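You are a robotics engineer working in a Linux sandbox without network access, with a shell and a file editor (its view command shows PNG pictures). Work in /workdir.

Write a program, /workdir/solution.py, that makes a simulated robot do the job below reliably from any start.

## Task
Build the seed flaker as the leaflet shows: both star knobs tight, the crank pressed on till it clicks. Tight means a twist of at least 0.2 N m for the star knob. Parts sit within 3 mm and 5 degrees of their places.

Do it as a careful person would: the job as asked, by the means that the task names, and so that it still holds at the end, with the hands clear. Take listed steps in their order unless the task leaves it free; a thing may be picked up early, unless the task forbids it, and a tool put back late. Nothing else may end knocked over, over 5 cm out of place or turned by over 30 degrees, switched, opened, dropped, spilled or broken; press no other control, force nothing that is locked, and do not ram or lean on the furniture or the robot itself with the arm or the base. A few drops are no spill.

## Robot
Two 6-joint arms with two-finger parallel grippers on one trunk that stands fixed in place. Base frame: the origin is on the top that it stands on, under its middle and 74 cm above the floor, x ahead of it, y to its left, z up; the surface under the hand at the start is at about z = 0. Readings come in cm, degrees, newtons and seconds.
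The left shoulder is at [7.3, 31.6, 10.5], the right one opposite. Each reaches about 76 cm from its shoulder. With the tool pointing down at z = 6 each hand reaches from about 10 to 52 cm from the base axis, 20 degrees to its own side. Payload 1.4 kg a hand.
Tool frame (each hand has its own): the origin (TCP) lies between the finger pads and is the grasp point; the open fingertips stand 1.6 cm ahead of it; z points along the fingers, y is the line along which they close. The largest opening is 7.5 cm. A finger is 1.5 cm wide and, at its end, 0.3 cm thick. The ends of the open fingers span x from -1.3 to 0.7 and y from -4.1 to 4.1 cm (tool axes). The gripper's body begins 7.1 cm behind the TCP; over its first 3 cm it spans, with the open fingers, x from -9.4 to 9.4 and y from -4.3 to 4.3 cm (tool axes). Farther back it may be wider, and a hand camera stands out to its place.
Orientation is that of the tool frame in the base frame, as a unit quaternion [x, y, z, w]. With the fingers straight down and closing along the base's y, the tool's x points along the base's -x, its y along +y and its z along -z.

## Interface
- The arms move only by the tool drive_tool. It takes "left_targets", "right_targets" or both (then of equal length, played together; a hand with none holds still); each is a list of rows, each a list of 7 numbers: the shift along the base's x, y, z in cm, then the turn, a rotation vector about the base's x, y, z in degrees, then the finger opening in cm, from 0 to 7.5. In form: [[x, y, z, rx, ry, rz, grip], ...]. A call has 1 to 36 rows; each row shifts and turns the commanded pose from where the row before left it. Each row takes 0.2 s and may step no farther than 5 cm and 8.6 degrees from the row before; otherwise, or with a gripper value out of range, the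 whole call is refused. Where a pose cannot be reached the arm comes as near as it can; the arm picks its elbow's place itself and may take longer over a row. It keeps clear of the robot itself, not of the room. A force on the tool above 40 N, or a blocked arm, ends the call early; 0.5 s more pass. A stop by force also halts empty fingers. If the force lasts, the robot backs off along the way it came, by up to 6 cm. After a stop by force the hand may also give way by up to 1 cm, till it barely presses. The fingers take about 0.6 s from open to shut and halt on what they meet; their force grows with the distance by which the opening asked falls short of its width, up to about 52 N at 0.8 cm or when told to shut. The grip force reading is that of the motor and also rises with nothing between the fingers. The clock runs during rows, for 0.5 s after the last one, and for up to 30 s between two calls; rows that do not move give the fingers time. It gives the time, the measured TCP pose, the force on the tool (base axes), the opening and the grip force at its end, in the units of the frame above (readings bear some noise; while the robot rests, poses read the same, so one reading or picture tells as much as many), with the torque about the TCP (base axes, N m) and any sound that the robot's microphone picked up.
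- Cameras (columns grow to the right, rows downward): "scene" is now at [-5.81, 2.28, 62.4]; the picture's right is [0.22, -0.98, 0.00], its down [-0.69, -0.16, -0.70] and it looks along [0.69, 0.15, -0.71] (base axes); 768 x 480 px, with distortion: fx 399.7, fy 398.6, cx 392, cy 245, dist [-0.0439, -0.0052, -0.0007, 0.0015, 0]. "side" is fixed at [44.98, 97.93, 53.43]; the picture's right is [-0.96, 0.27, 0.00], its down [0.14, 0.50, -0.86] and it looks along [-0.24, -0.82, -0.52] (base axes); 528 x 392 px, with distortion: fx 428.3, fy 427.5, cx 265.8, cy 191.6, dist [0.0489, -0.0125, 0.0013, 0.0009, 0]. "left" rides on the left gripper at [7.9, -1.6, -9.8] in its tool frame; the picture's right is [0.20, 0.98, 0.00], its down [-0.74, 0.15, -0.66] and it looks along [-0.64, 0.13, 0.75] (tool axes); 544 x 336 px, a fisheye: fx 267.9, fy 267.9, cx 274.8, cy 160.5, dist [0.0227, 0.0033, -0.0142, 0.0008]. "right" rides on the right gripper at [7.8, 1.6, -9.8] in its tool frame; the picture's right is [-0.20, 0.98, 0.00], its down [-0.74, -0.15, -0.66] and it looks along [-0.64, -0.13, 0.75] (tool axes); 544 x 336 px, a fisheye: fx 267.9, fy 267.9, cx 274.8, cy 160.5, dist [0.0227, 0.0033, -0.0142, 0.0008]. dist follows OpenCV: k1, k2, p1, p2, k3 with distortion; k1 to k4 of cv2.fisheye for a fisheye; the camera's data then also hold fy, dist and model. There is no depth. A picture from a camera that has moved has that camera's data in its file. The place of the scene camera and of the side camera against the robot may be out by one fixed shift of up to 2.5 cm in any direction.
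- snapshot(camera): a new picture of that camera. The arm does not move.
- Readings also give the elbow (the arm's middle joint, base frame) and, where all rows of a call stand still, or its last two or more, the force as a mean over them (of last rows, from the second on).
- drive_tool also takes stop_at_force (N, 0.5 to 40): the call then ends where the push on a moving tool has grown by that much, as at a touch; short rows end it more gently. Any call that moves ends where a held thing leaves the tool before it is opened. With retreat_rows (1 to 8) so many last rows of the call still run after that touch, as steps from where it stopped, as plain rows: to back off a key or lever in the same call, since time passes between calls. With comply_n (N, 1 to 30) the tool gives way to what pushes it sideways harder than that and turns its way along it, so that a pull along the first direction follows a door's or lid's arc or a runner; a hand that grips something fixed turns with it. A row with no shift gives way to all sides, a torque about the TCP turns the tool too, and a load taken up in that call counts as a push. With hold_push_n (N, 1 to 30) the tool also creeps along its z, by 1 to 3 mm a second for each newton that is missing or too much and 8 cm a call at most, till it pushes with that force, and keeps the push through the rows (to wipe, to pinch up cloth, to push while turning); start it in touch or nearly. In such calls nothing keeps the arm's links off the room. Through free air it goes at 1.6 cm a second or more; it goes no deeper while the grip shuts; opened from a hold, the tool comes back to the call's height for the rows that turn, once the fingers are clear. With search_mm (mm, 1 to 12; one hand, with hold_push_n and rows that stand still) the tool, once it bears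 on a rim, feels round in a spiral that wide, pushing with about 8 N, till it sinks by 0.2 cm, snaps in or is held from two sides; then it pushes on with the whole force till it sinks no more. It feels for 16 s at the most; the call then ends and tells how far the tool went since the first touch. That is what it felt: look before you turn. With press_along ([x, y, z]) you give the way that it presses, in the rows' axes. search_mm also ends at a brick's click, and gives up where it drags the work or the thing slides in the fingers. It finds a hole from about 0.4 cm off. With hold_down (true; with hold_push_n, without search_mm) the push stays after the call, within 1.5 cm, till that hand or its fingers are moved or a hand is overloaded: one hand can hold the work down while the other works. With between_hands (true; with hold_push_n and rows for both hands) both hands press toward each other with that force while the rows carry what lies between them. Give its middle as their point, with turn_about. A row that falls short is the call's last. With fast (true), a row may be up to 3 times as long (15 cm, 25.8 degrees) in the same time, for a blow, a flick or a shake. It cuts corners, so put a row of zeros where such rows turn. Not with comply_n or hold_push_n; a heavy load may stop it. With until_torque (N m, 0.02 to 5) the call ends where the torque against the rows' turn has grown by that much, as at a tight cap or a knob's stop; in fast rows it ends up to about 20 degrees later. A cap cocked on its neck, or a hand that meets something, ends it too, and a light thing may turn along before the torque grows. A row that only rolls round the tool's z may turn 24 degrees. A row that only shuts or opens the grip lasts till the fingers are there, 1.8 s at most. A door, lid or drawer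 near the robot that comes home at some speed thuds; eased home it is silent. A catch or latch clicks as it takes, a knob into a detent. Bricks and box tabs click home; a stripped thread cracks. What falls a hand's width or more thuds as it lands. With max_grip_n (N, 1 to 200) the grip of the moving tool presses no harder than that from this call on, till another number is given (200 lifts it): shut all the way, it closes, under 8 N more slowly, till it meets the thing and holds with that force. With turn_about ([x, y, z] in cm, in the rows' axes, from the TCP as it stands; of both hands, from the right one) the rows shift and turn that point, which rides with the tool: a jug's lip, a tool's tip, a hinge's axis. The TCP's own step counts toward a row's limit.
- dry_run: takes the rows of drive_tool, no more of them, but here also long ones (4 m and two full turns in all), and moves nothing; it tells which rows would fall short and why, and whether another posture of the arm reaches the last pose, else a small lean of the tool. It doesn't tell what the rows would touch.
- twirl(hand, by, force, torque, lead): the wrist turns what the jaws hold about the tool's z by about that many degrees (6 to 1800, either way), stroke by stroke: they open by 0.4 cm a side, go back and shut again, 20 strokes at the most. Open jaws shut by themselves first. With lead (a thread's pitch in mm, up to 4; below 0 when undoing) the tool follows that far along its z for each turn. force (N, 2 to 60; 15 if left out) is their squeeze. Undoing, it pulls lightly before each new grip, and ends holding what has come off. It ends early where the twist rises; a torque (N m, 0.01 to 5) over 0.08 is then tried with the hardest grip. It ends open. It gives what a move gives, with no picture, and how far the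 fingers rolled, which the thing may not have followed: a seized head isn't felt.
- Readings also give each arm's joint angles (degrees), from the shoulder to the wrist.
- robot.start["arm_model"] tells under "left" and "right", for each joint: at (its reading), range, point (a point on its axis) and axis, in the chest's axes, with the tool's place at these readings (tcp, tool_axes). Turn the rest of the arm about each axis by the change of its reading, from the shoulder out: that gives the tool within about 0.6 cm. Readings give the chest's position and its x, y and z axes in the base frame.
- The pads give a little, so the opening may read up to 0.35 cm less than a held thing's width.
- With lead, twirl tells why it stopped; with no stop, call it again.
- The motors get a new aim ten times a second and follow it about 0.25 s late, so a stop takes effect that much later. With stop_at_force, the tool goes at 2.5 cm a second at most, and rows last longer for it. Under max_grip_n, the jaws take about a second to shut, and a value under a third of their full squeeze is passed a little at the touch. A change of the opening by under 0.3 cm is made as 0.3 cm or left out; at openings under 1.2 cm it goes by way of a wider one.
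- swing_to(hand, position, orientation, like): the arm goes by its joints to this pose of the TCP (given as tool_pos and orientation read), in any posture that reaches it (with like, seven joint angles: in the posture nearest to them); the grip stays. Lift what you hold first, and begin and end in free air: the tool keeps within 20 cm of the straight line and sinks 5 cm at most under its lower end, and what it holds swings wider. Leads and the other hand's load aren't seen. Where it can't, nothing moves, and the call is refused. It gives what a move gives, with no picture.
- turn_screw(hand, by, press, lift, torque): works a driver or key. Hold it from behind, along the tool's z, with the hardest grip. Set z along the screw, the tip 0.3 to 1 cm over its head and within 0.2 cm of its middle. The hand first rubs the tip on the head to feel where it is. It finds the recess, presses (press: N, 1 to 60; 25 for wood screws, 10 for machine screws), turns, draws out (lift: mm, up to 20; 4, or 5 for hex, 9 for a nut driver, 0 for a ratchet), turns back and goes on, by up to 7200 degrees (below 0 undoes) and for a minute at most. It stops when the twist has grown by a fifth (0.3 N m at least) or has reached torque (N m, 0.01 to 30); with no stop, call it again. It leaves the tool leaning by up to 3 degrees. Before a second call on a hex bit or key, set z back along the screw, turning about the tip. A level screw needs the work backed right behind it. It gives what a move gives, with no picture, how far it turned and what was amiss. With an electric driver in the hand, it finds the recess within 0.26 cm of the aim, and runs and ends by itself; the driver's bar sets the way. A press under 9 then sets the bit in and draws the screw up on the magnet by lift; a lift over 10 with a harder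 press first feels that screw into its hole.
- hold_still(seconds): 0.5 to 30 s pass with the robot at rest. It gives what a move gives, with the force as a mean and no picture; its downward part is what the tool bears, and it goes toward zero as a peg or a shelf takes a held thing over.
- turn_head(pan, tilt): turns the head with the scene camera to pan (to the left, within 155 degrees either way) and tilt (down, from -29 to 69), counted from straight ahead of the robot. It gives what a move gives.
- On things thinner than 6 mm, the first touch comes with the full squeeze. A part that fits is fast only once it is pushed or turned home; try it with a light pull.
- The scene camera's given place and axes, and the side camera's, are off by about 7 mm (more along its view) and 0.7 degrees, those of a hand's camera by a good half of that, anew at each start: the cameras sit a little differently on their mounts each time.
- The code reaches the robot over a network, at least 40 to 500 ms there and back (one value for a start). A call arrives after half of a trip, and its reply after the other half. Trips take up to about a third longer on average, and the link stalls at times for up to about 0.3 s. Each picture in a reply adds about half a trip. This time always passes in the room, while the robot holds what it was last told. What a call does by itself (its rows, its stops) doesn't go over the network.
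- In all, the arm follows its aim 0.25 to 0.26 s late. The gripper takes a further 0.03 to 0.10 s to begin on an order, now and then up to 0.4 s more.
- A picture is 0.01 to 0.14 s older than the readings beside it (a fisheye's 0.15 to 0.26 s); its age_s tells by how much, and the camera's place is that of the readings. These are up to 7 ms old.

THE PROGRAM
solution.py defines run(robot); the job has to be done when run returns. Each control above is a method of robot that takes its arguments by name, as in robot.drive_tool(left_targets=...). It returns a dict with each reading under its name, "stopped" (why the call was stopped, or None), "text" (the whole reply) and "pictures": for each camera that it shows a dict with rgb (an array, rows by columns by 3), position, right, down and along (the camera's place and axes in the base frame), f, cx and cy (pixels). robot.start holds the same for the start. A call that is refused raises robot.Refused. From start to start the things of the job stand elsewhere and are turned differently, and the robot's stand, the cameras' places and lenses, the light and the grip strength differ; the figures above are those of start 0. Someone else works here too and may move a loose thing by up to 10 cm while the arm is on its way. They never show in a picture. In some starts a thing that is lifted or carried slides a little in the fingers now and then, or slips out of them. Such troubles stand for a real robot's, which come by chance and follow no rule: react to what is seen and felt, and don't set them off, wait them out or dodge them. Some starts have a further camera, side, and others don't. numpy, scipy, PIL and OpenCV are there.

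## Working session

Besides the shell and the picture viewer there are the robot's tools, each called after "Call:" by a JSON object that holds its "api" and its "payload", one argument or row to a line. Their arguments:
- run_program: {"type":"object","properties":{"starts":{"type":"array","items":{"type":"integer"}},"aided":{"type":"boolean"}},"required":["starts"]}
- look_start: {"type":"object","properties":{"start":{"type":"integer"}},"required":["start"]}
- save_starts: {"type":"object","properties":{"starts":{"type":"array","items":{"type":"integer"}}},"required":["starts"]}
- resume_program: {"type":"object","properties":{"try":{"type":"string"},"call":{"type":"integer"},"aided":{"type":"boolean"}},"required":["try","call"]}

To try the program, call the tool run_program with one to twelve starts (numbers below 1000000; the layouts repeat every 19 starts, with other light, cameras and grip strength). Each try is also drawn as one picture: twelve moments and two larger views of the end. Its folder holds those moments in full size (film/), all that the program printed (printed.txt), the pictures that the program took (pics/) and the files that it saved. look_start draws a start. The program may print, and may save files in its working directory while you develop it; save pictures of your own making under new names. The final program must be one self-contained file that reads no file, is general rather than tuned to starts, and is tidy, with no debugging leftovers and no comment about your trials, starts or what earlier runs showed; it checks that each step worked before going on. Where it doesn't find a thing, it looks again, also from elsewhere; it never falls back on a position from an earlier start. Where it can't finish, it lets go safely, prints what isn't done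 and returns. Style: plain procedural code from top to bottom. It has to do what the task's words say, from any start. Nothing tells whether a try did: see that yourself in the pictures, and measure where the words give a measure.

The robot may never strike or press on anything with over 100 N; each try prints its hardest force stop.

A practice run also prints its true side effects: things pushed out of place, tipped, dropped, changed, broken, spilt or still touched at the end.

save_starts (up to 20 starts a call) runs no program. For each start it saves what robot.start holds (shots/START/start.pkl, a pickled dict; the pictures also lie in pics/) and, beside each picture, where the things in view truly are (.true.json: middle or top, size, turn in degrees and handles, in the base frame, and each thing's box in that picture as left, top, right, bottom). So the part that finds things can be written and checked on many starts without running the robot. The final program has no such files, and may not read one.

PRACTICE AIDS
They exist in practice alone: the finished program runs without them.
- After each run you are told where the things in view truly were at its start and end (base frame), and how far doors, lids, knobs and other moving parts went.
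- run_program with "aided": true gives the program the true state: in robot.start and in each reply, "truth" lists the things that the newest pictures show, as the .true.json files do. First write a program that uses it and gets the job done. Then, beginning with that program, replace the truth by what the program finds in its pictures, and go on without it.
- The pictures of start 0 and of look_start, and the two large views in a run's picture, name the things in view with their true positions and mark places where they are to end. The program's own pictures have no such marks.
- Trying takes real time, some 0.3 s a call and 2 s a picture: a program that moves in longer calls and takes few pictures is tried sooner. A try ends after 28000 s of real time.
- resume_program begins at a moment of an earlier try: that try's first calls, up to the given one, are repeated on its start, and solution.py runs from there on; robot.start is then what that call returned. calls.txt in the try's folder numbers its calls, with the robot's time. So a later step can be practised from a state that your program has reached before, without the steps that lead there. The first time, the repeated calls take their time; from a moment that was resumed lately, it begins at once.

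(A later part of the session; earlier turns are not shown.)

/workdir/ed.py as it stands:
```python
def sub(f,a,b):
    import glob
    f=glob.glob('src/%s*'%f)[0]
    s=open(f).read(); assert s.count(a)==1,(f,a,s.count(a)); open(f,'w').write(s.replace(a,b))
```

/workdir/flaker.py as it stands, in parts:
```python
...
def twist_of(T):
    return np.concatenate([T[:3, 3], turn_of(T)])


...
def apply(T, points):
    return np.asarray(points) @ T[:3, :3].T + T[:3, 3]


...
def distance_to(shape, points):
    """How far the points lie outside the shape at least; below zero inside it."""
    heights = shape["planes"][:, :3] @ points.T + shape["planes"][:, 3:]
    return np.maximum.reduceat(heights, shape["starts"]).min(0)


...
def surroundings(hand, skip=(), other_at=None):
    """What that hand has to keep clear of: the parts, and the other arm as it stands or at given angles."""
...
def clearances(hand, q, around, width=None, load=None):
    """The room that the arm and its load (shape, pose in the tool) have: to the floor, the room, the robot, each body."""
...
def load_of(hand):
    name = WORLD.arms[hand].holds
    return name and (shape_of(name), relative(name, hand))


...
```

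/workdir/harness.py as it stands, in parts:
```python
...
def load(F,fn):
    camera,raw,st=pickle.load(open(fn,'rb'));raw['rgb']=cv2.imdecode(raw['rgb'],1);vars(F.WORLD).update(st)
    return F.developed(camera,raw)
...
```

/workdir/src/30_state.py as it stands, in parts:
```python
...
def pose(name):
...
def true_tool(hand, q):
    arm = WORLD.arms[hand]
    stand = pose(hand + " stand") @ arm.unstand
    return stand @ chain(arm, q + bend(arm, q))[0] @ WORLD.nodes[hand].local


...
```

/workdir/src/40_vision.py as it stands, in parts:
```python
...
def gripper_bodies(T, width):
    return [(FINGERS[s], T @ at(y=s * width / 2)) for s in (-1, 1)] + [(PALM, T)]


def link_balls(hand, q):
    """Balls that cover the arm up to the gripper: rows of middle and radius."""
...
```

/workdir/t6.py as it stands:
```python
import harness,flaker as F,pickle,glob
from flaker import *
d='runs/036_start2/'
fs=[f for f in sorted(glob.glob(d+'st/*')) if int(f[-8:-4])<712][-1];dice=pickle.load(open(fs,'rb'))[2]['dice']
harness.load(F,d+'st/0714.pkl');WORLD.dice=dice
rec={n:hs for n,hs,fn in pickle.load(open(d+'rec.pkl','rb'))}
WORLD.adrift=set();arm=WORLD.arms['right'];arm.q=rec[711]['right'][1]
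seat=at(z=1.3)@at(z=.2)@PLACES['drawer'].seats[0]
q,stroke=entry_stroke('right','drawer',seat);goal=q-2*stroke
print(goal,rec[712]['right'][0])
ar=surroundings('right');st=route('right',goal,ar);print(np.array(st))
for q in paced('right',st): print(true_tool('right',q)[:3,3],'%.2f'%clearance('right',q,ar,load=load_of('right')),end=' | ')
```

```bash
cd /workdir && cat src/40_vision.py
```

```text
# ------------------------------------------------------------------------------------------ seeing
# A colour is a range of log(red / green), of log(green / blue) and of brightness.

COLOURS = {"green": ((-0.9, -0.15), (0.1, 0.7), (0.08, 1)), "red": ((0.65, 3), (-0.3, 0.45), (0.12, 1)),
           "copper": ((0.5, 1.7), (0.4, 2), (0.06, 0.85)), "wood": ((0.17, 0.65), (0.22, 1.0), (0.14, 1.1)),
           "brass": ((0.08, 0.55), (0.65, 3), (0.05, 1.1)), "steel": ((-0.13, 0.13), (-0.16, 0.16), (0.1, 1.1)),
           "cream": ((-0.08, 0.14), (-0.05, 0.3), (0.36, 1.1))}
DIRECTIONS = 8
TRAY_HALVES = np.array([(15.5, 14.3), (15.5, 16.8)])
SOFT_EDGES = {"long": 0.1, "short": 0.1, "crank": 0.08, "lid": 0.06}
NOTHING = [], np.zeros((0, 4))


def to_pixels(lens, q):
    x, y, z, k = q[..., 0], q[..., 1], q[..., 2], lens["dist"]
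    if lens["model"] == "fisheye":
        r = np.hypot(x, y) + 1e-9
        t = np.arctan2(r, z)
        s = t * t
        s = np.where(t < 1.3, t * (1 + s * (k[0] + s * (k[1] + s * (k[2] + s * k[3])))), 9) / r
        u, v = x * s, y * s
    else:
        a, b = np.clip(x / np.maximum(z, 0.01), -1.6, 1.6), np.clip(y / np.maximum(z, 0.01), -1.6, 1.6)
        s = a * a + b * b
        gain = 1 + s * (k[0] + s * (k[1] + s * k[4]))
        u = a * gain + 2 * k[2] * a * b + k[3] * (s + 2 * a * a)
        v = b * gain + k[2] * (s + 2 * b * b) + 2 * k[3] * a * b
    return np.stack([lens["f"] * u + lens["cx"], lens["fy"] * v + lens["cy"]], -1)


def in_view(lens, uv):
    """Which pixels show the room, not the lens's rim or the gripper's own body."""
    rows, columns = lens["rgb"].shape[:2]
    u, v = uv[..., 0], uv[..., 1]
    inside = (u > 4) & (u < columns - 5) & (v > 4) & (v < rows - 5)
    if lens["model"] == "fisheye":
        inside &= (np.hypot(u - lens["cx"], v - lens["cy"]) < 275) & (v < 250)
    return inside


def sample(image, uv):
    grid = uv.reshape(len(uv), -1, 2).astype(np.float32)
    values = cv2.remap(image, grid, None, cv2.INTER_LINEAR, borderMode=cv2.BORDER_REPLICATE)
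    return values.reshape(uv.shape[:-1] + image.shape[2:])


def look_up(maps, uv, layer):
    _, rows, columns = maps.shape
    u = np.clip(uv[..., 0] + 0.5, 0, columns - 1).astype(np.int32)
    v = np.clip(uv[..., 1] + 0.5, 0, rows - 1).astype(np.int32)
    return maps.ravel()[(layer * rows + v) * columns + u]


def take(camera):
    raw = WORLD.robot.snapshot(camera=camera)["pictures"][camera]
    if camera in HANDS:
        note_tool(camera, read_camera(raw) @ inv(WORLD.arms[camera].mount))
    return developed(camera, raw)


def developed(camera, raw):
    eye = camera + " eye"
    if camera not in HANDS and (eye not in WORLD.nodes or norm(twist_of(inv(WORLD.head) @ read_camera(raw))) > 0.1):
        WORLD.head = read_camera(raw)
        set_node(eye, None, WORLD.head, [1.3, 1.3, 1.5, 0.7, 0.7, 0.7])
    image = cv2.GaussianBlur(raw["rgb"].astype(np.float32) / 255, (0, 0), 0.7)
    return SimpleNamespace(camera=camera, eye=eye, lens=raw, image=image, maps={}, robot=robot_screens(camera),
                           taken_from=pose(eye))


def keep(picture, slot):
    """Gives the picture a node of its own, so that it can still be used when the camera has moved on."""
    set_node(f"picture {slot}", picture.eye, at())
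    picture.eye = f"picture {slot}"
    hand_over(picture.eye, None)
    return picture


def colour_map(picture, colour):
    """How well each pixel has that colour, once the cast of the light is taken out."""
    if "hues" not in picture.maps:
        logs = np.log(picture.image + 0.02)
        hues = logs[..., :2] - logs[..., 1:]
        grey = (np.abs(hues) < 0.25).all(2) & (picture.image.max(2) < 0.97) & (picture.image[..., 1] > 0.15)
        cast = np.median(hues[grey], axis=0) if grey.any() else 0
        picture.maps["hues"] = np.dstack([hues - cast, picture.image.max(2)])
    if colour not in picture.maps:
        low, high = np.array(COLOURS[colour], np.float32).T
        inside = np.minimum(picture.maps["hues"] - low, high - picture.maps["hues"]).min(2)
        picture.maps[colour] = np.clip(inside / 0.08 + 0.6, 0, 1)
        if colour == "cream":
            picture.maps[colour] *= 0.4 + 0.6 * tray_map(picture)
        if colour == "steel":
            root = np.sqrt(picture.image[..., 1])
            grain = cv2.blur(np.abs(root - cv2.GaussianBlur(root, (0, 0), 2)), (7, 7))
            picture.maps[colour] *= np.clip(grain / 0.008 - 0.5, 0, 1)
    return picture.maps[colour]


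def tray_map(picture):
    """Where the trays are in the picture: only against them does a pale colour tell much."""
    mask = np.zeros(picture.image.shape[:2], np.float32)
    for tray in WORLD.trays:
        xs, ys = (np.linspace(0.8 - h, h - 0.8, 9) for h in tray.half)
        uv = to_pixels(picture.lens, apply(inv(pose(picture.eye)) @ tray.T, corners(xs, ys, [0.7]))).reshape(9, 9, 2)
        for i, j in product(range(8), repeat=2):
            cell = uv[i:i + 2, j:j + 2].reshape(4, 2)[[0, 1, 3, 2]]
            if np.abs(cell).max() < 1000:
                cv2.fillConvexPoly(mask, cell.astype(np.int32), 1)
    return mask


def edge_maps(picture, reach):
    """For each direction of the normal, how clear an edge runs within about reach pixels."""
    if "edges" not in picture.maps:
        root = np.sqrt(picture.image + 0.01)
        gx, gy = cv2.Sobel(root, -1, 1, 0, scale=0.25), cv2.Sobel(root, -1, 0, 1, scale=0.25)
        xx, xy, yy = (cv2.transform(a * b, np.ones((1, 3))) for a, b in ((gx, gx), (gx, gy), (gy, gy)))
        layers = []
        for k in range(DIRECTIONS):
            c, s = (float(x) for x in heading(180 * k / DIRECTIONS)[:2])
            across = xx * c * c + 2 * xy * c * s + yy * s * s
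            strength = np.sqrt(np.abs(across))
            clear = np.maximum(strength - 1.5 * np.sqrt(np.abs(xx + yy - across)) - 0.012, 0)
            step = (round(s * 1.3), round(c * 1.3))
            crest = (strength >= np.roll(strength, step, (0, 1))) & (strength >= np.roll(strength, np.negative(step), (0, 1)))
            layers.append(crest * clear / (clear + 0.03))
        picture.maps["edges"] = layers
    reach = min((1, 2, 4, 8), key=lambda r: abs(np.log(r / reach)))
    if reach not in picture.maps:
        disc = cv2.getStructuringElement(cv2.MORPH_ELLIPSE, (2 * int(reach * 0.8 + 0.5) + 1,) * 2)
        maps = np.array([cv2.GaussianBlur(cv2.dilate(m, disc), (0, 0), reach * 0.6) for m in picture.maps["edges"]])
        maps[:, [0, -1]] = maps[:, :, [0, -1]] = 0.2
        picture.maps[reach] = maps
    return picture.maps[reach]


def layer_of(normals):
    return np.round(np.arctan2(normals[..., 1], normals[..., 0]) / np.pi * DIRECTIONS).astype(int) % DIRECTIONS


def gripper_bodies(T, width):
    return [(FINGERS[s], T @ at(y=s * width / 2)) for s in (-1, 1)] + [(PALM, T)]


def link_balls(hand, q):
    """Balls that cover the arm up to the gripper: rows of middle and radius."""
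    arm = WORLD.arms[hand]
    _, points, axes = chain(arm, q + arm.errors[:6])
    path = [points[0] - 2 * UP] + [points[1] + (points[2] - points[1]) * s for s in (0, 0.25, 0.5, 0.75, 1)]
    path += [points[2] + (points[3] - points[2]) * s for s in (0.25, 0.5, 0.75, 1)]
    path += [points[4] - 6 * axes[4] * arm.axes[4, 0], points[4], points[5]]
    return np.c_[np.array(path), [6, 6, 5, 4.5, 5, 6, 6.5, 5.5, 5, 5, 5, 4.5, 4.5]]


def robot_screens(camera, angles=None):
    """What of the robot may hide things from that camera: bodies with how much to grow them, and balls."""
    own, bodies, balls = [], [], [np.zeros((0, 4))]
    for hand in HANDS:
        q = (angles or {}).get(hand, WORLD.arms[hand].q)
        gripper = gripper_bodies(true_tool(hand, q), WORLD.arms[hand].width)
        if hand == camera:
            own = [(shape, T, 0.07) for shape, T in gripper[:2]]
        else:
            bodies += [(shape, T, 0.15) for shape, T in gripper]
            balls.append(link_balls(hand, q))
    return own, bodies, np.vstack(balls)


def part_screens(skip=()):
    return [(shape_of(name), pose(name), -0.03) for name in sorted(WORLD.found) if name not in skip]


def screens(picture, name=None):
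    """All that may hide that part in the picture."""
    own, bodies, balls = picture.robot
    change = pose(picture.eye) @ inv(picture.taken_from)
    return [(shape, change @ T, grow) for shape, T, grow in own] + bodies + part_screens([name]), balls


def unhidden(points, eye, covers):
    """Which of the points, in the base frame, can be seen from eye."""
    bodies, balls = covers
    rays = points - eye
    lengths = norm(rays, axis=1)
    rays = rays / lengths[:, None]
    middles = np.vstack([balls[:, :3]] + [apply(T, shape["middle"]) for shape, T, _ in bodies]) - eye
    radii = np.r_[balls[:, 3], [shape["radius"] + 0.2 for shape, _, _ in bodies]][:, None]
    along = np.clip(middles @ rays.T, 0, lengths)
    crossed = (middles ** 2).sum(1)[:, None] - 2 * along * (middles @ rays.T) + along ** 2 < radii ** 2
    free = ~crossed[:len(balls)].any(0)
    for near, (shape, T, grow) in zip(crossed[len(balls):], bodies):
        near = near & free
        if near.any():
            back = inv(T)
            free[near] = ~behind(shape, apply(back, points[near]), apply(back, eye), grow)
    return free


def edges_in_sight(lens, camera_pose, shape, T, covers):
    eye = apply(inv(T), camera_pose[:3, 3])
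    edges = outline(shape, eye)
    edges = edges[in_view(lens, to_pixels(lens, apply(inv(camera_pose) @ T, edges[:, :3])))]
    edges = edges[~behind(shape, edges[:, :3], eye, -0.03)]
    return edges[unhidden(apply(T, edges[:, :3]), camera_pose[:3, 3], covers)]


def projected(lens, T, edges):
    """Pixels, normals and weights of edge points, and how the pixels move with a twist of the shape."""
    R, points = T[:3, :3], edges[:, :3]
    q = apply(T, points)
    uvs = to_pixels(lens, q + np.vstack([np.zeros(3), R.T * 0.01])[:, None])
    shift = (uvs[1:] - uvs[0]).transpose(1, 2, 0) / 0.01
    moves = np.concatenate([shift, np.cross(points[:, None], shift) * RAD], 2)
    along = np.einsum("nij,nj->ni", shift, edges[:, 3:6])
    scale = norm(along, axis=1) + 1e-9
    normals = along[:, ::-1] * (-1, 1) / scale[:, None]
    return uvs[0], normals, np.minimum(scale * 0.05, 3 * edges[:, 6]), moves


def edge_offsets(picture, uv, normals, slack):
    """How far along each normal the nearest clear edge lies, and how clear it is."""
    reach = max(2.5, round(2.5 * slack)) + 1
    steps = np.arange(-reach, reach + 0.1, 0.5)
    line_points = uv[:, None] + normals[:, None] * steps[:, None]
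    aside = (normals[:, ::-1] * (-1.3, 1.3))[:, None]
    profile = sum(sample(picture.image, line_points + k * aside) for k in (-1, 0, 1)) / 3
    slope = norm(profile[:, 4:] - profile[:, :-4], axis=2) / (2 * np.sqrt(profile.mean((1, 2)) + 0.01))[:, None]
    left, mid, right, steps = slope[:, :-2], slope[:, 1:-1], slope[:, 2:], steps[3:-3]
    merit = (mid >= left) * (mid > right) * (mid > 0.015) * mid / (mid + 0.06) * np.exp(-0.5 * (steps / slack) ** 2)
    best = np.arange(len(uv)), merit.argmax(1)
    a, b, c = left[best], mid[best], right[best]
    offsets = steps[best[1]] + 0.5 * np.clip(0.5 * (a - c) / np.minimum(a - 2 * b + c, -1e-6), -0.5, 0.5)
    return offsets, (merit[best] > 0) * b * b / (b * b + 0.04 ** 2)


def rough_twists(picture, T, edges, cover):
    """The few twists, as likely as cover allows, that lay the edges best on those of the picture."""
    uv, normals, weights, moves = projected(picture.lens, T, edges[::1 + len(edges) // 140])
    across = np.einsum("ni,nij->nj", normals, moves)
    weights, layers, sure = weights / weights.sum(), layer_of(normals), inv(cover)
    metric = across.T @ (across * weights[:, None])
    size = np.sqrt(np.trace(metric @ cover))
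    best, count = np.zeros((1, 6)), 1200 if size > 4 else 300
    while size > 0.6:
        spread = np.linalg.cholesky(inv(sure + metric * 2 / size ** 2) if len(best) > 1 else cover * 1.5)
        tries = np.vstack([best, best[WORLD.dice.integers(len(best), size=count)]
                           + WORLD.dice.normal(size=(count, 6)) @ spread.T])
        places = uv + (tries @ moves.reshape(-1, 6).T).reshape(len(tries), -1, 2)
        merit = look_up(edge_maps(picture, size * 0.55), places, layers) @ weights
        merit -= 0.004 * np.einsum("ni,ni->n", tries @ sure, tries)
        best, size = [], size * 0.65
        for _ in range(10):
            best.append(tries[merit.argmax()])
            apart = tries - best[-1]
            merit[np.einsum("ni,ni->n", apart @ metric, apart) < max(size * 0.6, 0.8) ** 2] -= 9
        best = np.array(best)
    return best[:3]


def snapped(picture, T, edges, cover, start, slacks):
    """Draws the edges onto those of the picture, beginning at the pose start."""
    sure, now = inv(cover), start
    uv, normals = projected(picture.lens, now, edges)[:2]
    across = np.abs(normals @ uv.T - (normals * uv).sum(1)[:, None])
    gaps = (uv ** 2).sum(1) - 2 * uv @ uv.T + (uv ** 2).sum(1)[:, None]
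    crowded = ((across > 0.7) & (across < 2.8) & (gaps < 30) & (np.abs(normals @ normals.T) > 0.97)).any(1)
    for slack in slacks:
        uv, normals, weights, moves = projected(picture.lens, now, edges)
        weights = weights * np.where(crowded, 0.3, 1)
        offsets, clear = edge_offsets(picture, uv, normals, slack)
        across = np.einsum("ni,nij->nj", normals, moves)
        trust = weights * clear / (1 + (offsets / (0.7 * slack)) ** 2) / (0.5 * slack) ** 2
        information, pull = across.T @ (across * trust[:, None]), across.T @ (trust * offsets)
        step = np.linalg.solve(information + sure, pull - sure @ twist_of(inv(T) @ now))
        now = now @ twist(step)
    hits = weights * np.minimum(clear * 2, 1) * np.exp(-0.5 * ((offsets - across @ step) / 0.8) ** 2)
    moved = twist_of(inv(T) @ now)
    return SimpleNamespace(T=now, information=information, pull=pull - information @ step, amount=weights.sum(),
                           quality=hits.sum() / weights.sum(), surprise=moved @ sure @ moved,
                           edges=edges, hits=hits / weights)


def fitted(picture, shape, T, cover, covers):
    """The best fit of a shape that is believed at T in the base frame, or None if too little of it shows."""
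    camera, cover = pose(picture.eye), cover + np.eye(6) * 1e-5
    seen = inv(camera) @ T
    edges = edges_in_sight(picture.lens, camera, shape, T, covers)
    if len(edges) < 12:
        return None
    fits = [snapped(picture, seen, edges, cover, seen @ twist(x), (1.3, 1.1, 0.9))
            for x in rough_twists(picture, seen, edges, cover)]
    best = max(fits, key=lambda fit: fit.quality - 0.004 * fit.surprise)
    edges = edges_in_sight(picture.lens, camera, shape, camera @ best.T, covers)
    return snapped(picture, seen, edges, cover, best.T, (1.0, 0.9, 0.9)) if len(edges) >= 12 else None


def colour_share(picture, shape, T, covers):
    """How much of what shows of the shape has its colour."""
    points = apply(T, shape["spots"])
    uv = to_pixels(picture.lens, apply(inv(pose(picture.eye)), points))
    shown = in_view(picture.lens, uv) & unhidden(points, pose(picture.eye)[:3, 3], covers)
    values = [look_up(colour_map(picture, tint)[None], place, 0)
              for tint, place, ok in zip(shape["tints"], uv, shown) if ok]
    return (sum(values) + 0.6) / (len(values) + 1)


def measure(picture, name, slip=0):
    """Fits a part in the picture, or gives None if too little of it shows; slip is a further covariance."""
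    shape, covers = shape_of(name), screens(picture, name)
    fit = fitted(picture, shape, pose(name), doubt(name, picture.eye) + slip, covers)
    if fit is None or fit.amount < 3:
        return None
    fit.colour = colour_share(picture, shape, pose(picture.eye) @ fit.T, covers)
    fit.quality += SOFT_EDGES.get(kind_of(name), 0)
    fit.good = fit.quality > (0.55 if fit.colour > 0.3 else 0.66) and fit.surprise < 50
    return fit


def slip_of(name):
    """How a part may have shifted unseen: in the fingers, in its seat or on the top."""
    parent = WORLD.nodes[name].parent
    if parent in HANDS:
        return (0.5, 0.1, 0.5, 2, 7, 2), pose(parent) @ at(z=1)
    if parent == "foot":
        axes = frame(pose(name)[:3, 3], pose("foot")[:3, :3])
        if name in WORLD.seats:
            return (0.06, 0.06, 0.02, 0.7, 0.7, 0.5), axes
        return np.r_[0.06 + 0.3 * np.abs(PLACES[name].way), 1.5, 1.5, 0.7], axes
    return SLIDING * 0.7, level(pose(name))


def track(picture, name):
    """Refines a part's pose: True if it was seen, False if it isn't where believed, None if out of sight."""
    fit = measure(picture, name)
    if fit is not None and fit.amount > (15 if name in WORLD.seats else 6) and (fit.quality < 0.72 or not fit.good):
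        wide = measure(picture, name, spread_of(name, *slip_of(name)))
        if wide is not None and wide.good and wide.quality > fit.quality + 0.12 and wide.amount > 0.7 * fit.amount:
            loosen(name, *slip_of(name))
            fit = wide
    if fit is not None and fit.good:
        learn(name, picture.eye, fit.T, fit.information, fit.pull)
    return fit and fit.good


def track_all(picture, names):
    """Tracks the parts, the large ones first, as they steady the camera's pose for the small ones."""
    eye = pose(picture.eye)[:3, 3]
    order = sorted(names, key=lambda name: (norm(pose(name)[:3, 3] - eye) / shape_of(name)["radius"], name))
    return {name: track(picture, name) for name in order}


def track_fingers(picture):
    """Refines the place of a hand's camera from the edges of its fingers."""
    hand, both = picture.camera, new_shape()
    for shape, T in gripper_bodies(at(), WORLD.arms[hand].width)[:2]:
        both["edges"].append(np.c_[apply(T, shape["edges"][:, :3]), shape["edges"][:, 3:]])
        for solid in shape["solids"][:2]:
            add_solid(both, apply(T, solid), None)
    fit = fitted(picture, finished(both), pose(hand), doubt(hand, picture.eye), NOTHING)
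    if fit is not None and fit.quality > 0.4:
        learn(hand, picture.eye, fit.T, fit.information * 0.5, fit.pull * 0.5)
    return fit


def floor_under(points):
    """The height of the tray or the top under these points."""
    heights = np.zeros(np.shape(points)[:-1])
    for tray in WORLD.trays:
        heights[(np.abs(apply(inv(tray.T), points)[..., :2]) < tray.half).all(-1)] = 0.4
    return heights


def placings(picture, name, places, covers):
    """The most promising resting poses of a part over these places, by its colours and edges."""
    shape, camera, lens = shape_of(name), pose(picture.eye), picture.lens
    back, tints = inv(camera), sorted(set(shape["tints"]))
    colours, layers = np.array([colour_map(picture, t) for t in tints]), np.searchsorted(tints, shape["tints"])
    places = places + floor_under(places)[:, None] * UP
    found = []
    for rest in shape["rests"]:
        middles = places + apply(rest, shape["middle"])[2] * UP
        uv = to_pixels(lens, apply(back, middles))
        halo = int(shape["radius"] * 0.3 * lens["f"] / np.median(norm(middles - camera[:3, 3], axis=1))) * 2 + 3
        near = in_view(lens, uv) & (look_up(cv2.blur(colours.max(0), (halo, halo))[None], uv, 0) > 0.15)
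        near[near] = unhidden(middles[near], camera[:3, 3], covers)
        period = shape["period"] if rest[2, 2] > 0.9 or shape["period"] == 360 else 360
        yaws = np.linspace(0, period, int(period * RAD * shape["radius"] / 1.0) + 1, endpoint=False)
        cells = np.floor(places[near, :2] / 12) @ (1, 100)
        for cell, yaw in product(np.unique(cells), yaws):
            group = places[near][cells == cell]
            T = at(yaw=yaw) @ rest
            T[:2, 3] -= apply(T, shape["middle"])[:2]
            shifts = (group @ back[:3, :3].T)[:, None].astype(np.float32)
            uv = to_pixels(lens, apply(back @ T, shape["spots"]).astype(np.float32) + shifts)
            tinted = look_up(colours, uv, layers).mean(1)
            keep = tinted > max(0.3, 0.6 * tinted.max())
            if not keep.any():
                continue
            group, shifts, tinted, middle = group[keep], shifts[keep], tinted[keep], frame(group[keep].mean(0)) @ T
            eye = apply(inv(middle), camera[:3, 3])
            edges = outline(shape, eye)
            edges = edges[::1 + len(edges) // 160]
            edges = edges[~behind(shape, edges[:, :3], eye, -0.03)]
            _, normals, weights, _ = projected(lens, back @ middle, edges)
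            uv = to_pixels(lens, apply(back @ T, edges[:, :3]).astype(np.float32) + shifts)
            maps = edge_maps(picture, 0.3 * lens["f"] / norm(eye))
            merit = look_up(maps, uv, layer_of(normals)) @ weights / weights.sum() + 0.4 * tinted
            for _ in range(2):
                i = merit.argmax()
                found.append((merit[i], frame(group[i]) @ T))
                merit[norm(group - group[i], axis=1) < 1.5] = 0
    best = []
    for _, T in sorted(found, key=lambda pair: -pair[0]):
        if len(best) < 8 and all(norm(twist_of(inv(T) @ other) / (1, 1, 0.5, 25, 25, 25)) > 1 for other in best):
            best.append(T)
    return best


def evidence(picture, name):
    """How much the picture speaks for the part being where it is believed, or against it."""
    fit = measure(picture, name)
    if fit is None:
        return 0, None
    return (fit.quality + 0.5 * min(fit.colour, 0.8) - 0.004 * fit.surprise - 0.92) * np.sqrt(fit.amount), fit


def middle_of(name):
    return apply(pose(name), shape_of(name)["middle"])


def grid(middle, half):
    """Places half a centimetre apart in a rectangle on the top."""
    return np.stack(np.meshgrid(*[np.arange(-h, h, 0.5) + m for m, h in zip(middle, half)], 0), -1).reshape(-1, 3)


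def search(pictures, name, places):
    """Looks for a part that rests over one of the places, and starts it afresh if it is there."""
    WORLD.found.discard(name)
    for part in WORLD.found:
        shape = shape_of(part)
        local = apply(inv(pose(part)), places + middle_of(part)[2] * UP) - shape["middle"]
        places = places[(np.abs(local) > np.ptp(shape["points"], axis=0) / 2 + 0.7).any(1)]
    hopes = []
    for picture in pictures:
        for T in placings(picture, name, places, screens(picture)):
            set_node(name, None, T, RESTING + SLIDING * 0.5, level(T))
            merit, fit = evidence(picture, name)
            if merit > 0:
                seen = pose(picture.eye) @ fit.T
                hopes.append((merit, at(*seen[:2, 3], T[2, 3], yaw_of(seen @ inv(T))) @ frame(turn=T[:3, :3]), picture))
    best, best_merit, tried = None, 0.5, []
    for merit, T, source in sorted(hopes, key=lambda hope: -hope[0]):
        if (len(tried) > 5 or any(norm(twist_of(inv(T) @ before) / (1, 1, 1, 15, 15, 15)) < 0.4 for before in tried)
                or any(gap(shape_of(name), T, shape_of(part), pose(part)) < 0 or
                       norm(apply(T, shape_of(name)["middle"]) - middle_of(part)) < 2.2 for part in WORLD.found)):
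            continue
        tried.append(T)
        set_node(name, None, T, RESTING + SLIDING * 0.3, level(T))
        merit += sum(evidence(picture, name)[0] for picture in pictures if picture is not source)
        if merit > best_merit:
            best, best_merit = (T, source), merit
    if best is None:
        return False
    set_node(name, None, best[0], RESTING + SLIDING * 0.4, level(best[0]))
    WORLD.found.add(name)
    for picture in sorted(pictures, key=lambda picture: picture is not best[1]):
        track(picture, name)
    return best_merit


def label_side(picture):
    """Above zero if the picture shows the foot's label at its front or none at its back, else below."""
    T, eye, vote = pose("foot"), pose(picture.eye), 0
    for s in (-1, 1):
        points = apply(T, corners(np.linspace(-2.4, 2.4, 9), [s * 6.55], (0.95, 1.3, 1.65)))
        uv = to_pixels(picture.lens, apply(inv(eye), points))
        shown = in_view(picture.lens, uv) & unhidden(points, eye[:3, 3], screens(picture))
        if shown.any():
            area = cv2.contourArea(cv2.convexHull(uv[shown].astype(np.float32)))
            green = look_up(colour_map(picture, "green")[None], uv[shown], 0).mean()
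            vote += s * (green - 0.5) * np.sqrt(area)
    return vote


def find_trays(picture):
    """The two dark trays on the bright top, the left one first; none if one of them doesn't show."""
    xs, ys, eye = np.arange(0, 72, 0.25), np.arange(-50, 90, 0.25), pose(picture.eye)
    points = np.stack(np.meshgrid(xs, ys, 0.7), -1)[:, :, 0]
    uv = to_pixels(picture.lens, apply(inv(eye), points))
    shown = in_view(picture.lens, uv)
    shown[shown] = unhidden(points[shown], eye[:3, 3], (picture.robot[1], picture.robot[2]))
    colours = sample(picture.image, uv)
    colours /= np.percentile(colours[shown], 80, axis=0)
    grey = np.ptp(np.log(colours + 0.02), axis=2) < 0.35
    dark = (np.clip((0.52 - colours.mean(2)) / 0.15, -1, 1) * (grey & shown)).astype(np.float32)
    around = np.stack(np.meshgrid(*[np.arange(-22, 22.1, 0.25)] * 2, 0), -1)[:, :, 0]
    trays = []
    for half, side in zip(TRAY_HALVES, (1, -1)):
        tries = []
        for yaw in range(-20, 21):
            outside = (np.abs(apply(at(yaw=-yaw), around)[..., :2]) - half).max(2)
            rim = -outside * np.exp(-0.5 * outside ** 2)
            merit = cv2.filter2D(dark, -1, rim / np.abs(rim).sum(), borderType=cv2.BORDER_CONSTANT)
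            merit[side * (ys - 20) < 0] = 0
            tries.append((merit.max(), *points.reshape(-1, 3)[merit.argmax(), :2], 0, yaw))
        log("tray", np.round(max(tries), 2))
        if max(tries)[0] < 0.3:
            return []
        trays.append(SimpleNamespace(T=at(*max(tries)[1:]), half=half))
    return trays
```

```bash
cd /workdir && cat harness.py build.py full mk lg | head -220
```

```text
"""Development wrapper: logs calls and pictures, keeps checkpoints."""
import sys,os,pickle,time,copy
sys.path.insert(0,'/workdir')
import numpy as np, cv2
np.set_printoptions(precision=2,suppress=True,linewidth=170)
LOST=1
class Spy:
    def __init__(s,robot,F,n0=0):
        s.r=robot;s.start=robot.start;s.Refused=robot.Refused;s.n=n0;s.F=F;s.log=open('log.txt','w');s.t0=time.time();s.tr=0;s.rec=[]
    def __getattr__(s,k):
        def f(**a):
            t=time.time();o=getattr(s.r,k)(**a);s.n+=1;s.tr+=time.time()-t
            if k=='drive_tool':
                W=s.F.WORLD;s.rec.append((s.n,{h:(s.F.joints_for(W.arms[h],W.arms[h].aim),s.F.joints_for(W.arms[h],s.F.read_tool(o,h)),W.arms[h].holds,o[h+'_wrist_force'],o[h+'_wrist_torque']) for h in('left','right') if h+'_targets' in a},sys._getframe(3).f_code.co_name));pickle.dump(s.rec,open('rec.pkl','wb'))
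            if k=='dry_run': pass
            elif k=='snapshot':
                s.say('pic',a['camera'])
            else:
                hs=[h for h in('left','right') if h+'_targets' in a or a.get('hand')==h]
                s.say(k,{x:(len(y) if 'targets' in x else y) for x,y in a.items()},'t=%.0f'%o['time'],*[(o[h+'_tool_pos'],o[h+'_wrist_force'],o[h+'_grip_width']) for h in hs],o['stopped'] or '',
                      {x:y for x,y in o.items() if not x.startswith(('left_','right_','chest','head')) and 'allow a turn' not in x and x not in('time','stopped','text','pictures','truth')} or '')
            return o
        return f
    def say(s,*a): print(s.n,*a,file=s.log,flush=True)
def state(F): return {k:v for k,v in vars(F.WORLD).items() if k not in('robot','reply')}
def attach(robot,F,resume=None,keep=True):
    n0=0
    if resume:
        n0,st=pickle.load(open(resume,'rb'))
    spy=Spy(robot,F,n0);os.makedirs('st',exist_ok=True)
    dev=F.developed
    def developed(camera,raw):
        p=dev(camera,raw);p.n=spy.n
        if keep: pickle.dump((camera,{**raw,'rgb':cv2.imencode('.png',raw['rgb'])[1]},state(F)),open('st/%04d.pkl'%spy.n,'wb'))
        return p
    F.developed=developed
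    me=F.measure
    def measure(p,name,slip=0):
        f=me(p,name,slip)
        if f is not None and sys._getframe(1).f_code.co_name=='track':
            spy.say('   ',name,'wide' if np.ndim(slip) else '','q%.2f c%.2f s%.0f a%.0f'%(f.quality,f.colour,f.surprise,f.amount),'' if f.good else 'BAD')
        return f
    F.measure=measure
    def check(tag):
        pickle.dump((spy.n,state(F)),open('ck_%s.pkl'%tag.replace(' ','_'),'wb'));spy.say('CHECK',tag)
    spy.check=check;F.log=spy.say
    if resume:
        vars(F.WORLD).update(st,robot=spy)
    return spy
def load(F,fn):
    camera,raw,st=pickle.load(open(fn,'rb'));raw['rgb']=cv2.imdecode(raw['rgb'],1);vars(F.WORLD).update(st)
    return F.developed(camera,raw)
def full(robot,F,resume=None):
    """Runs the job with logs, and a checkpoint after each step and each mishap."""
    import traceback
    cv2.setNumThreads(1)
    r=attach(robot,F,resume);per=F.persist;rec=F.recover;c0=time.process_time()
    def persist(step,*a,**k):
        if resume and (step is F.survey or (a and a[0] in F.WORLD.seats) or (step is F.slide_foot and 'foot' in F.WORLD.seats)): return
        per(step,*a,**k);r.check(a[0] if a else step.__name__)
        r.say('TIME wall %.0f robot %.0f cpu %.0f'%(time.time()-r.t0,r.tr,time.process_time()-c0))
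    def recover():
        r.check('t%d'%r.n);rec()
    lf=F.look_for;fails=[]
    def look_for(*a):
        try: return lf(*a)
        except F.Trouble:
            fails.append(a)
            if len(fails)>=LOST: raise RuntimeError('lost')
            raise
    F.persist=persist;F.recover=recover;F.look_for=look_for
    if resume: F.begin=lambda r:None
    try: F.run(r)
    except Exception: print(traceback.format_exc()[-600:]);r.check('crash');r.say('TROUBLE crash',traceback.format_exc()[-300:].replace('\n',' '))
    print(r.n,'calls, wall %.0f cpu %.0f'%(time.time()-r.t0,time.process_time()-c0))
import glob,sys
def text(upto='99'):
    return '\n\n'.join(open(f).read().rstrip('\n')+'\n' for f in sorted(glob.glob('/workdir/src/*.py')) if f.split('/')[-1][:2]<=upto)
if __name__=='__main__':
    open('/workdir/flaker.py','w').write(text())
#!/bin/bash
# writes the logging full-run wrapper as solution.py, with a frozen copy of the code
cd /workdir; python3 build.py; mkdir -p frozen; n=f$(date +%H%M%S); cp flaker.py frozen/$n.py
cat > solution.py <<F
import os;os.environ.setdefault('OMP_NUM_THREADS','1');os.environ.setdefault('OPENBLAS_NUM_THREADS','1')
import sys;sys.path[:0]=['/workdir','/workdir/frozen']
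import harness,$n as F
def run(robot): harness.full(robot,F)
F
#!/bin/bash
# usage: mk run checkpoint 'code'  -> writes solution.py, prints the call number
cd /workdir; python3 build.py
d=$(ls -d runs/$1* | awk '{print length, $0}' | sort -n | head -1 | cut -d" " -f2)
cat > solution.py <<F
import sys;sys.path.insert(0,'/workdir')
import harness,flaker as F,dbg,time,pickle,traceback
from flaker import *
def run(robot):
    r=harness.attach(robot,F,resume='/workdir/$d/ck_$2.pkl')
    log=F.log
    def go(*names):
        for n in names: fit(n);r.check(n)
    try:
        $3
    except Exception: print(traceback.format_exc().replace('  File "/workdir/flaker.py", ','')[-400:])
F
python3 -c "import pickle,flaker;print('$d',pickle.load(open('$d/ck_$2.pkl','rb'))[0])"
#!/bin/bash
# usage: lg run [from] [to]
d=$(ls -d /workdir/runs/$1* | awk '{print length, $0}' | sort -n | head -1 | cut -d' ' -f2)
awk -v a=${2:-0} -v b=${3:-99999} '$1>=a && $1<=b' $d/log.txt | sed "s/drive_tool {'\(.\)[a-z]*_targets': /\1/;s/np.True_/Y/g;s/np.False_/N/g" | grep -v "^[0-9]* {" | awk '/^[0-9]+     /{printf " |%s", substr($0,index($0,$2));next}{printf "\n%s",$0}END{print ""}' | sed 's/  */ /g' | cut -c1-${W:-260}
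```

View /workdir/start0/pics/000_side.png

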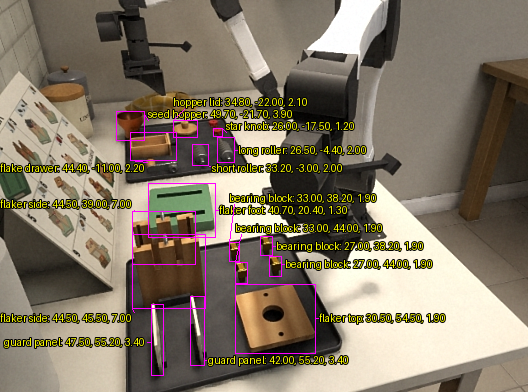

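```bash
cd /workdir && cat > t6b.py <<'E'
exec(open('t6.py').read().split("ar=surroundings")[0])
ar=surroundings('right');load=load_of('right')
print('start',arm.q,clearances('right',arm.q,ar,load=load));print('goal',clearances('right',goal,ar,load=load))
links=link_balls('right',goal);balls=ar[3]
D=norm(links[:,None,:3]-balls[:,:3],axis=2)-links[:,3:]-balls[:,3]
print(np.unravel_index(D.argmin(),D.shape),D.min(),links,true_tool('right',goal))
near=np.vstack([balls,links[:4]])
for shape,T in gripper_bodies(true_tool('right',goal),1)+[(load[0],true_tool('right',goal)@load[1])]:
    d=distance_to(shape,apply(inv(T),near[:,:3]))-near[:,3]+1;print(d.argmin(),d.min())
print(twist_of(pose('foot')),pose('right stand')[:3,3],pose('left stand')[:3,3])
E
python3 t6b.py
```

```text
[ 79.69  33.31  70.24  61.76  85.14 -15.48] [ 79.87  33.53  70.65  61.48  85.1  -15.36]
start [ 26.33  24.38  85.81  63.43  75.36 -64.73] [2.11 4.5  4.5  4.5  4.5  4.5  4.5  4.5  4.5  3.44 4.5  4.5  4.12 4.5  4.5  4.5  4.5  4.5  4.5  4.5  4.5  4.5  4.5 ]
goal [ 4.16  4.5  -0.36  4.5   4.5   3.85  3.79  2.74  1.53  4.5   4.5   4.5   4.5   3.65  4.5   2.68  2.48  2.    2.    4.5   4.5   4.5   4.5 ]
(np.int64(7), np.int64(5)) -0.36370685226476596 [[  6.01 -30.01   4.42   6.  ]
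 [  6.38 -28.04  10.51   6.  ]
 [  7.04 -24.47  16.02   5.  ]
 [  7.7  -20.89  21.53   4.5 ]
 [  8.37 -17.31  27.04   5.  ]
 [  9.03 -13.74  32.54   6.  ]
 [ 10.19  -7.54  32.65   6.5 ]
 [ 11.34  -1.34  32.75   5.5 ]
 [ 12.49   4.86  32.85   5.  ]
 [ 13.64  11.06  32.95   5.  ]
 [ 15.06  18.71  27.46   5.  ]
 [ 14.01  13.04  25.83   4.5 ]
 [ 13.93  14.02  22.44   4.5 ]] [[ 0.06 -1.   -0.02 12.86]
 [-0.96 -0.06  0.26 12.42]
 [-0.26  0.   -0.96  8.22]
 [ 0.    0.    0.    1.  ]]
9 6.432955257371901
2 4.6836704707347945
2 3.583670470734795
9 7.161764729265791
[ 29.14  15.22   0.02  -0.08   0.29 -86.52] [  5.07 -30.79   0.14] [ 6.24 29.27 -0.05]
```

```bash
cd /workdir && ls runs/036_start2 runs/036_start2/film | head -70
```

```text
runs/036_start2:
calls.txt
ck_block_1.pkl
ck_block_2.pkl
ck_block_3.pkl
ck_block_4.pkl
ck_clear_away.pkl
ck_crank.pkl
ck_drawer.pkl
ck_hopper.pkl
ck_knob_1.pkl
ck_knob_2.pkl
ck_lid.pkl
ck_long_roller.pkl
ck_panel_1.pkl
ck_panel_2.pkl
ck_short_roller.pkl
ck_side_1.pkl
ck_side_2.pkl
ck_slide_foot.pkl
ck_survey.pkl
ck_t467.pkl
ck_t759.pkl
ck_t829.pkl
ck_top.pkl
film
film.png
log.txt
pics
printed.txt
rec.pkl
solution.py
st

runs/036_start2/film:
00_0s.png
01_41s.png
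02_143s.png
03_208s.png
04_297s.png
05_439s.png
06_686s.png
07_951s.png
08_1180s.png
09_1385s.png
10_1708s.png
11_1926s.png
```

View /workdir/runs/036_start2/film.png

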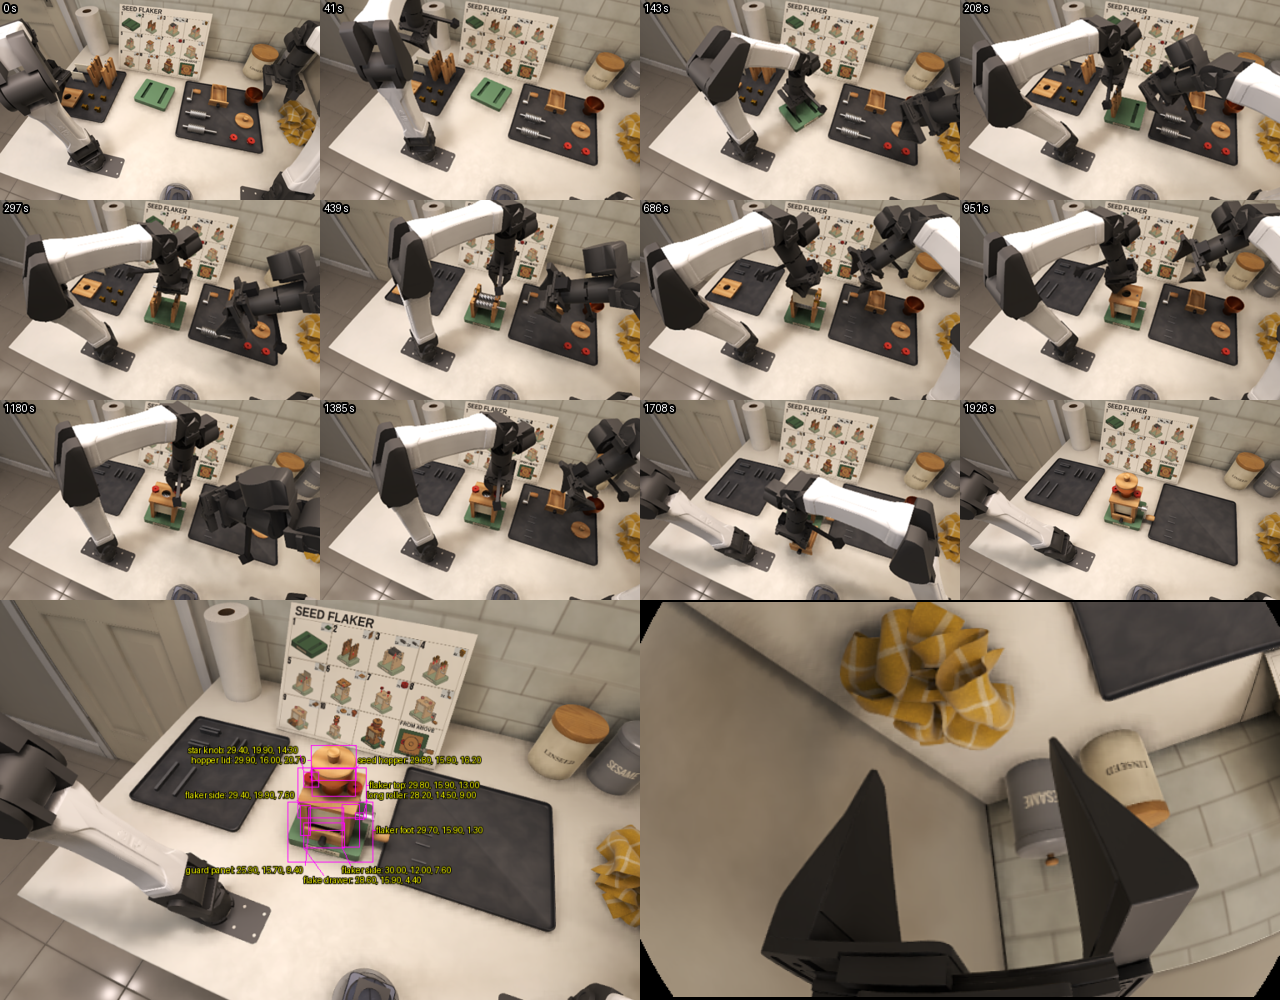

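```bash
cd /workdir && python3 - <<'E'
from ed import sub
sub('50',"[[0, 0, z, 6.5] for z in range(0, 60, 7)]","[[0, 0, z, 4 if z else 6] for z in range(0, 60, 5)]")
E
python3 build.py; time python3 t6.py
```

```text
[ 79.69  33.31  70.24  61.76  85.14 -15.48] [ 79.87  33.53  70.65  61.48  85.1  -15.36]
[[ 26.33  24.38  85.81  63.43  75.36 -64.73]
 [ 33.59  11.54  74.16  63.35  73.92 -56.81]
 [ 79.54  24.84  61.73  58.1   81.55 -18.97]
 [ 79.69  33.31  70.24  61.76  85.14 -15.48]]
[ 40.04 -12.94   8.29] 3.03 | [ 40.23 -12.18   9.73] 3.00 | [ 40.4  -10.94  12.19] 4.50 | [40.39 -9.76 14.73] 4.50 | [40.19 -8.67 17.34] 4.50 | [39.8  -7.67 20.  ] 4.50 | [39.48 -7.12 21.62] 4.50 | [39.36 -6.94 22.16] 4.50 | [38.87 -5.93 22.09] 4.50 | [38.08 -4.41 21.99] 4.50 | [36.61 -1.93 21.81] 4.50 | [34.94  0.48 21.63] 3.35 | [33.09  2.81 21.44] 3.17 | [31.05  5.03 21.25] 2.83 | [28.84  7.15 21.04] 1.98 | [26.46  9.14 20.84] 1.61 | [23.91 10.98 20.63] 1.49 | [21.2  12.67 20.41] 1.54 | [18.34 14.2  20.19] 2.08 | [15.35 15.54 19.96] 2.34 | [13.5  16.25 19.82] 2.15 | [12.87 16.47 19.78] 2.10 | [12.89 16.26 18.73] 1.50 | [12.92 15.9  17.18] 1.53 | [12.94 15.18 14.68] 1.68 | [12.93 14.31 12.28] 1.81 | [12.9  13.31  9.98] 1.85 | [12.87 12.65  8.65] 1.93 | [12.86 12.42  8.22] 1.53 | 
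real	0m6.326s
user	0m6.475s
sys	0m0.028s
```

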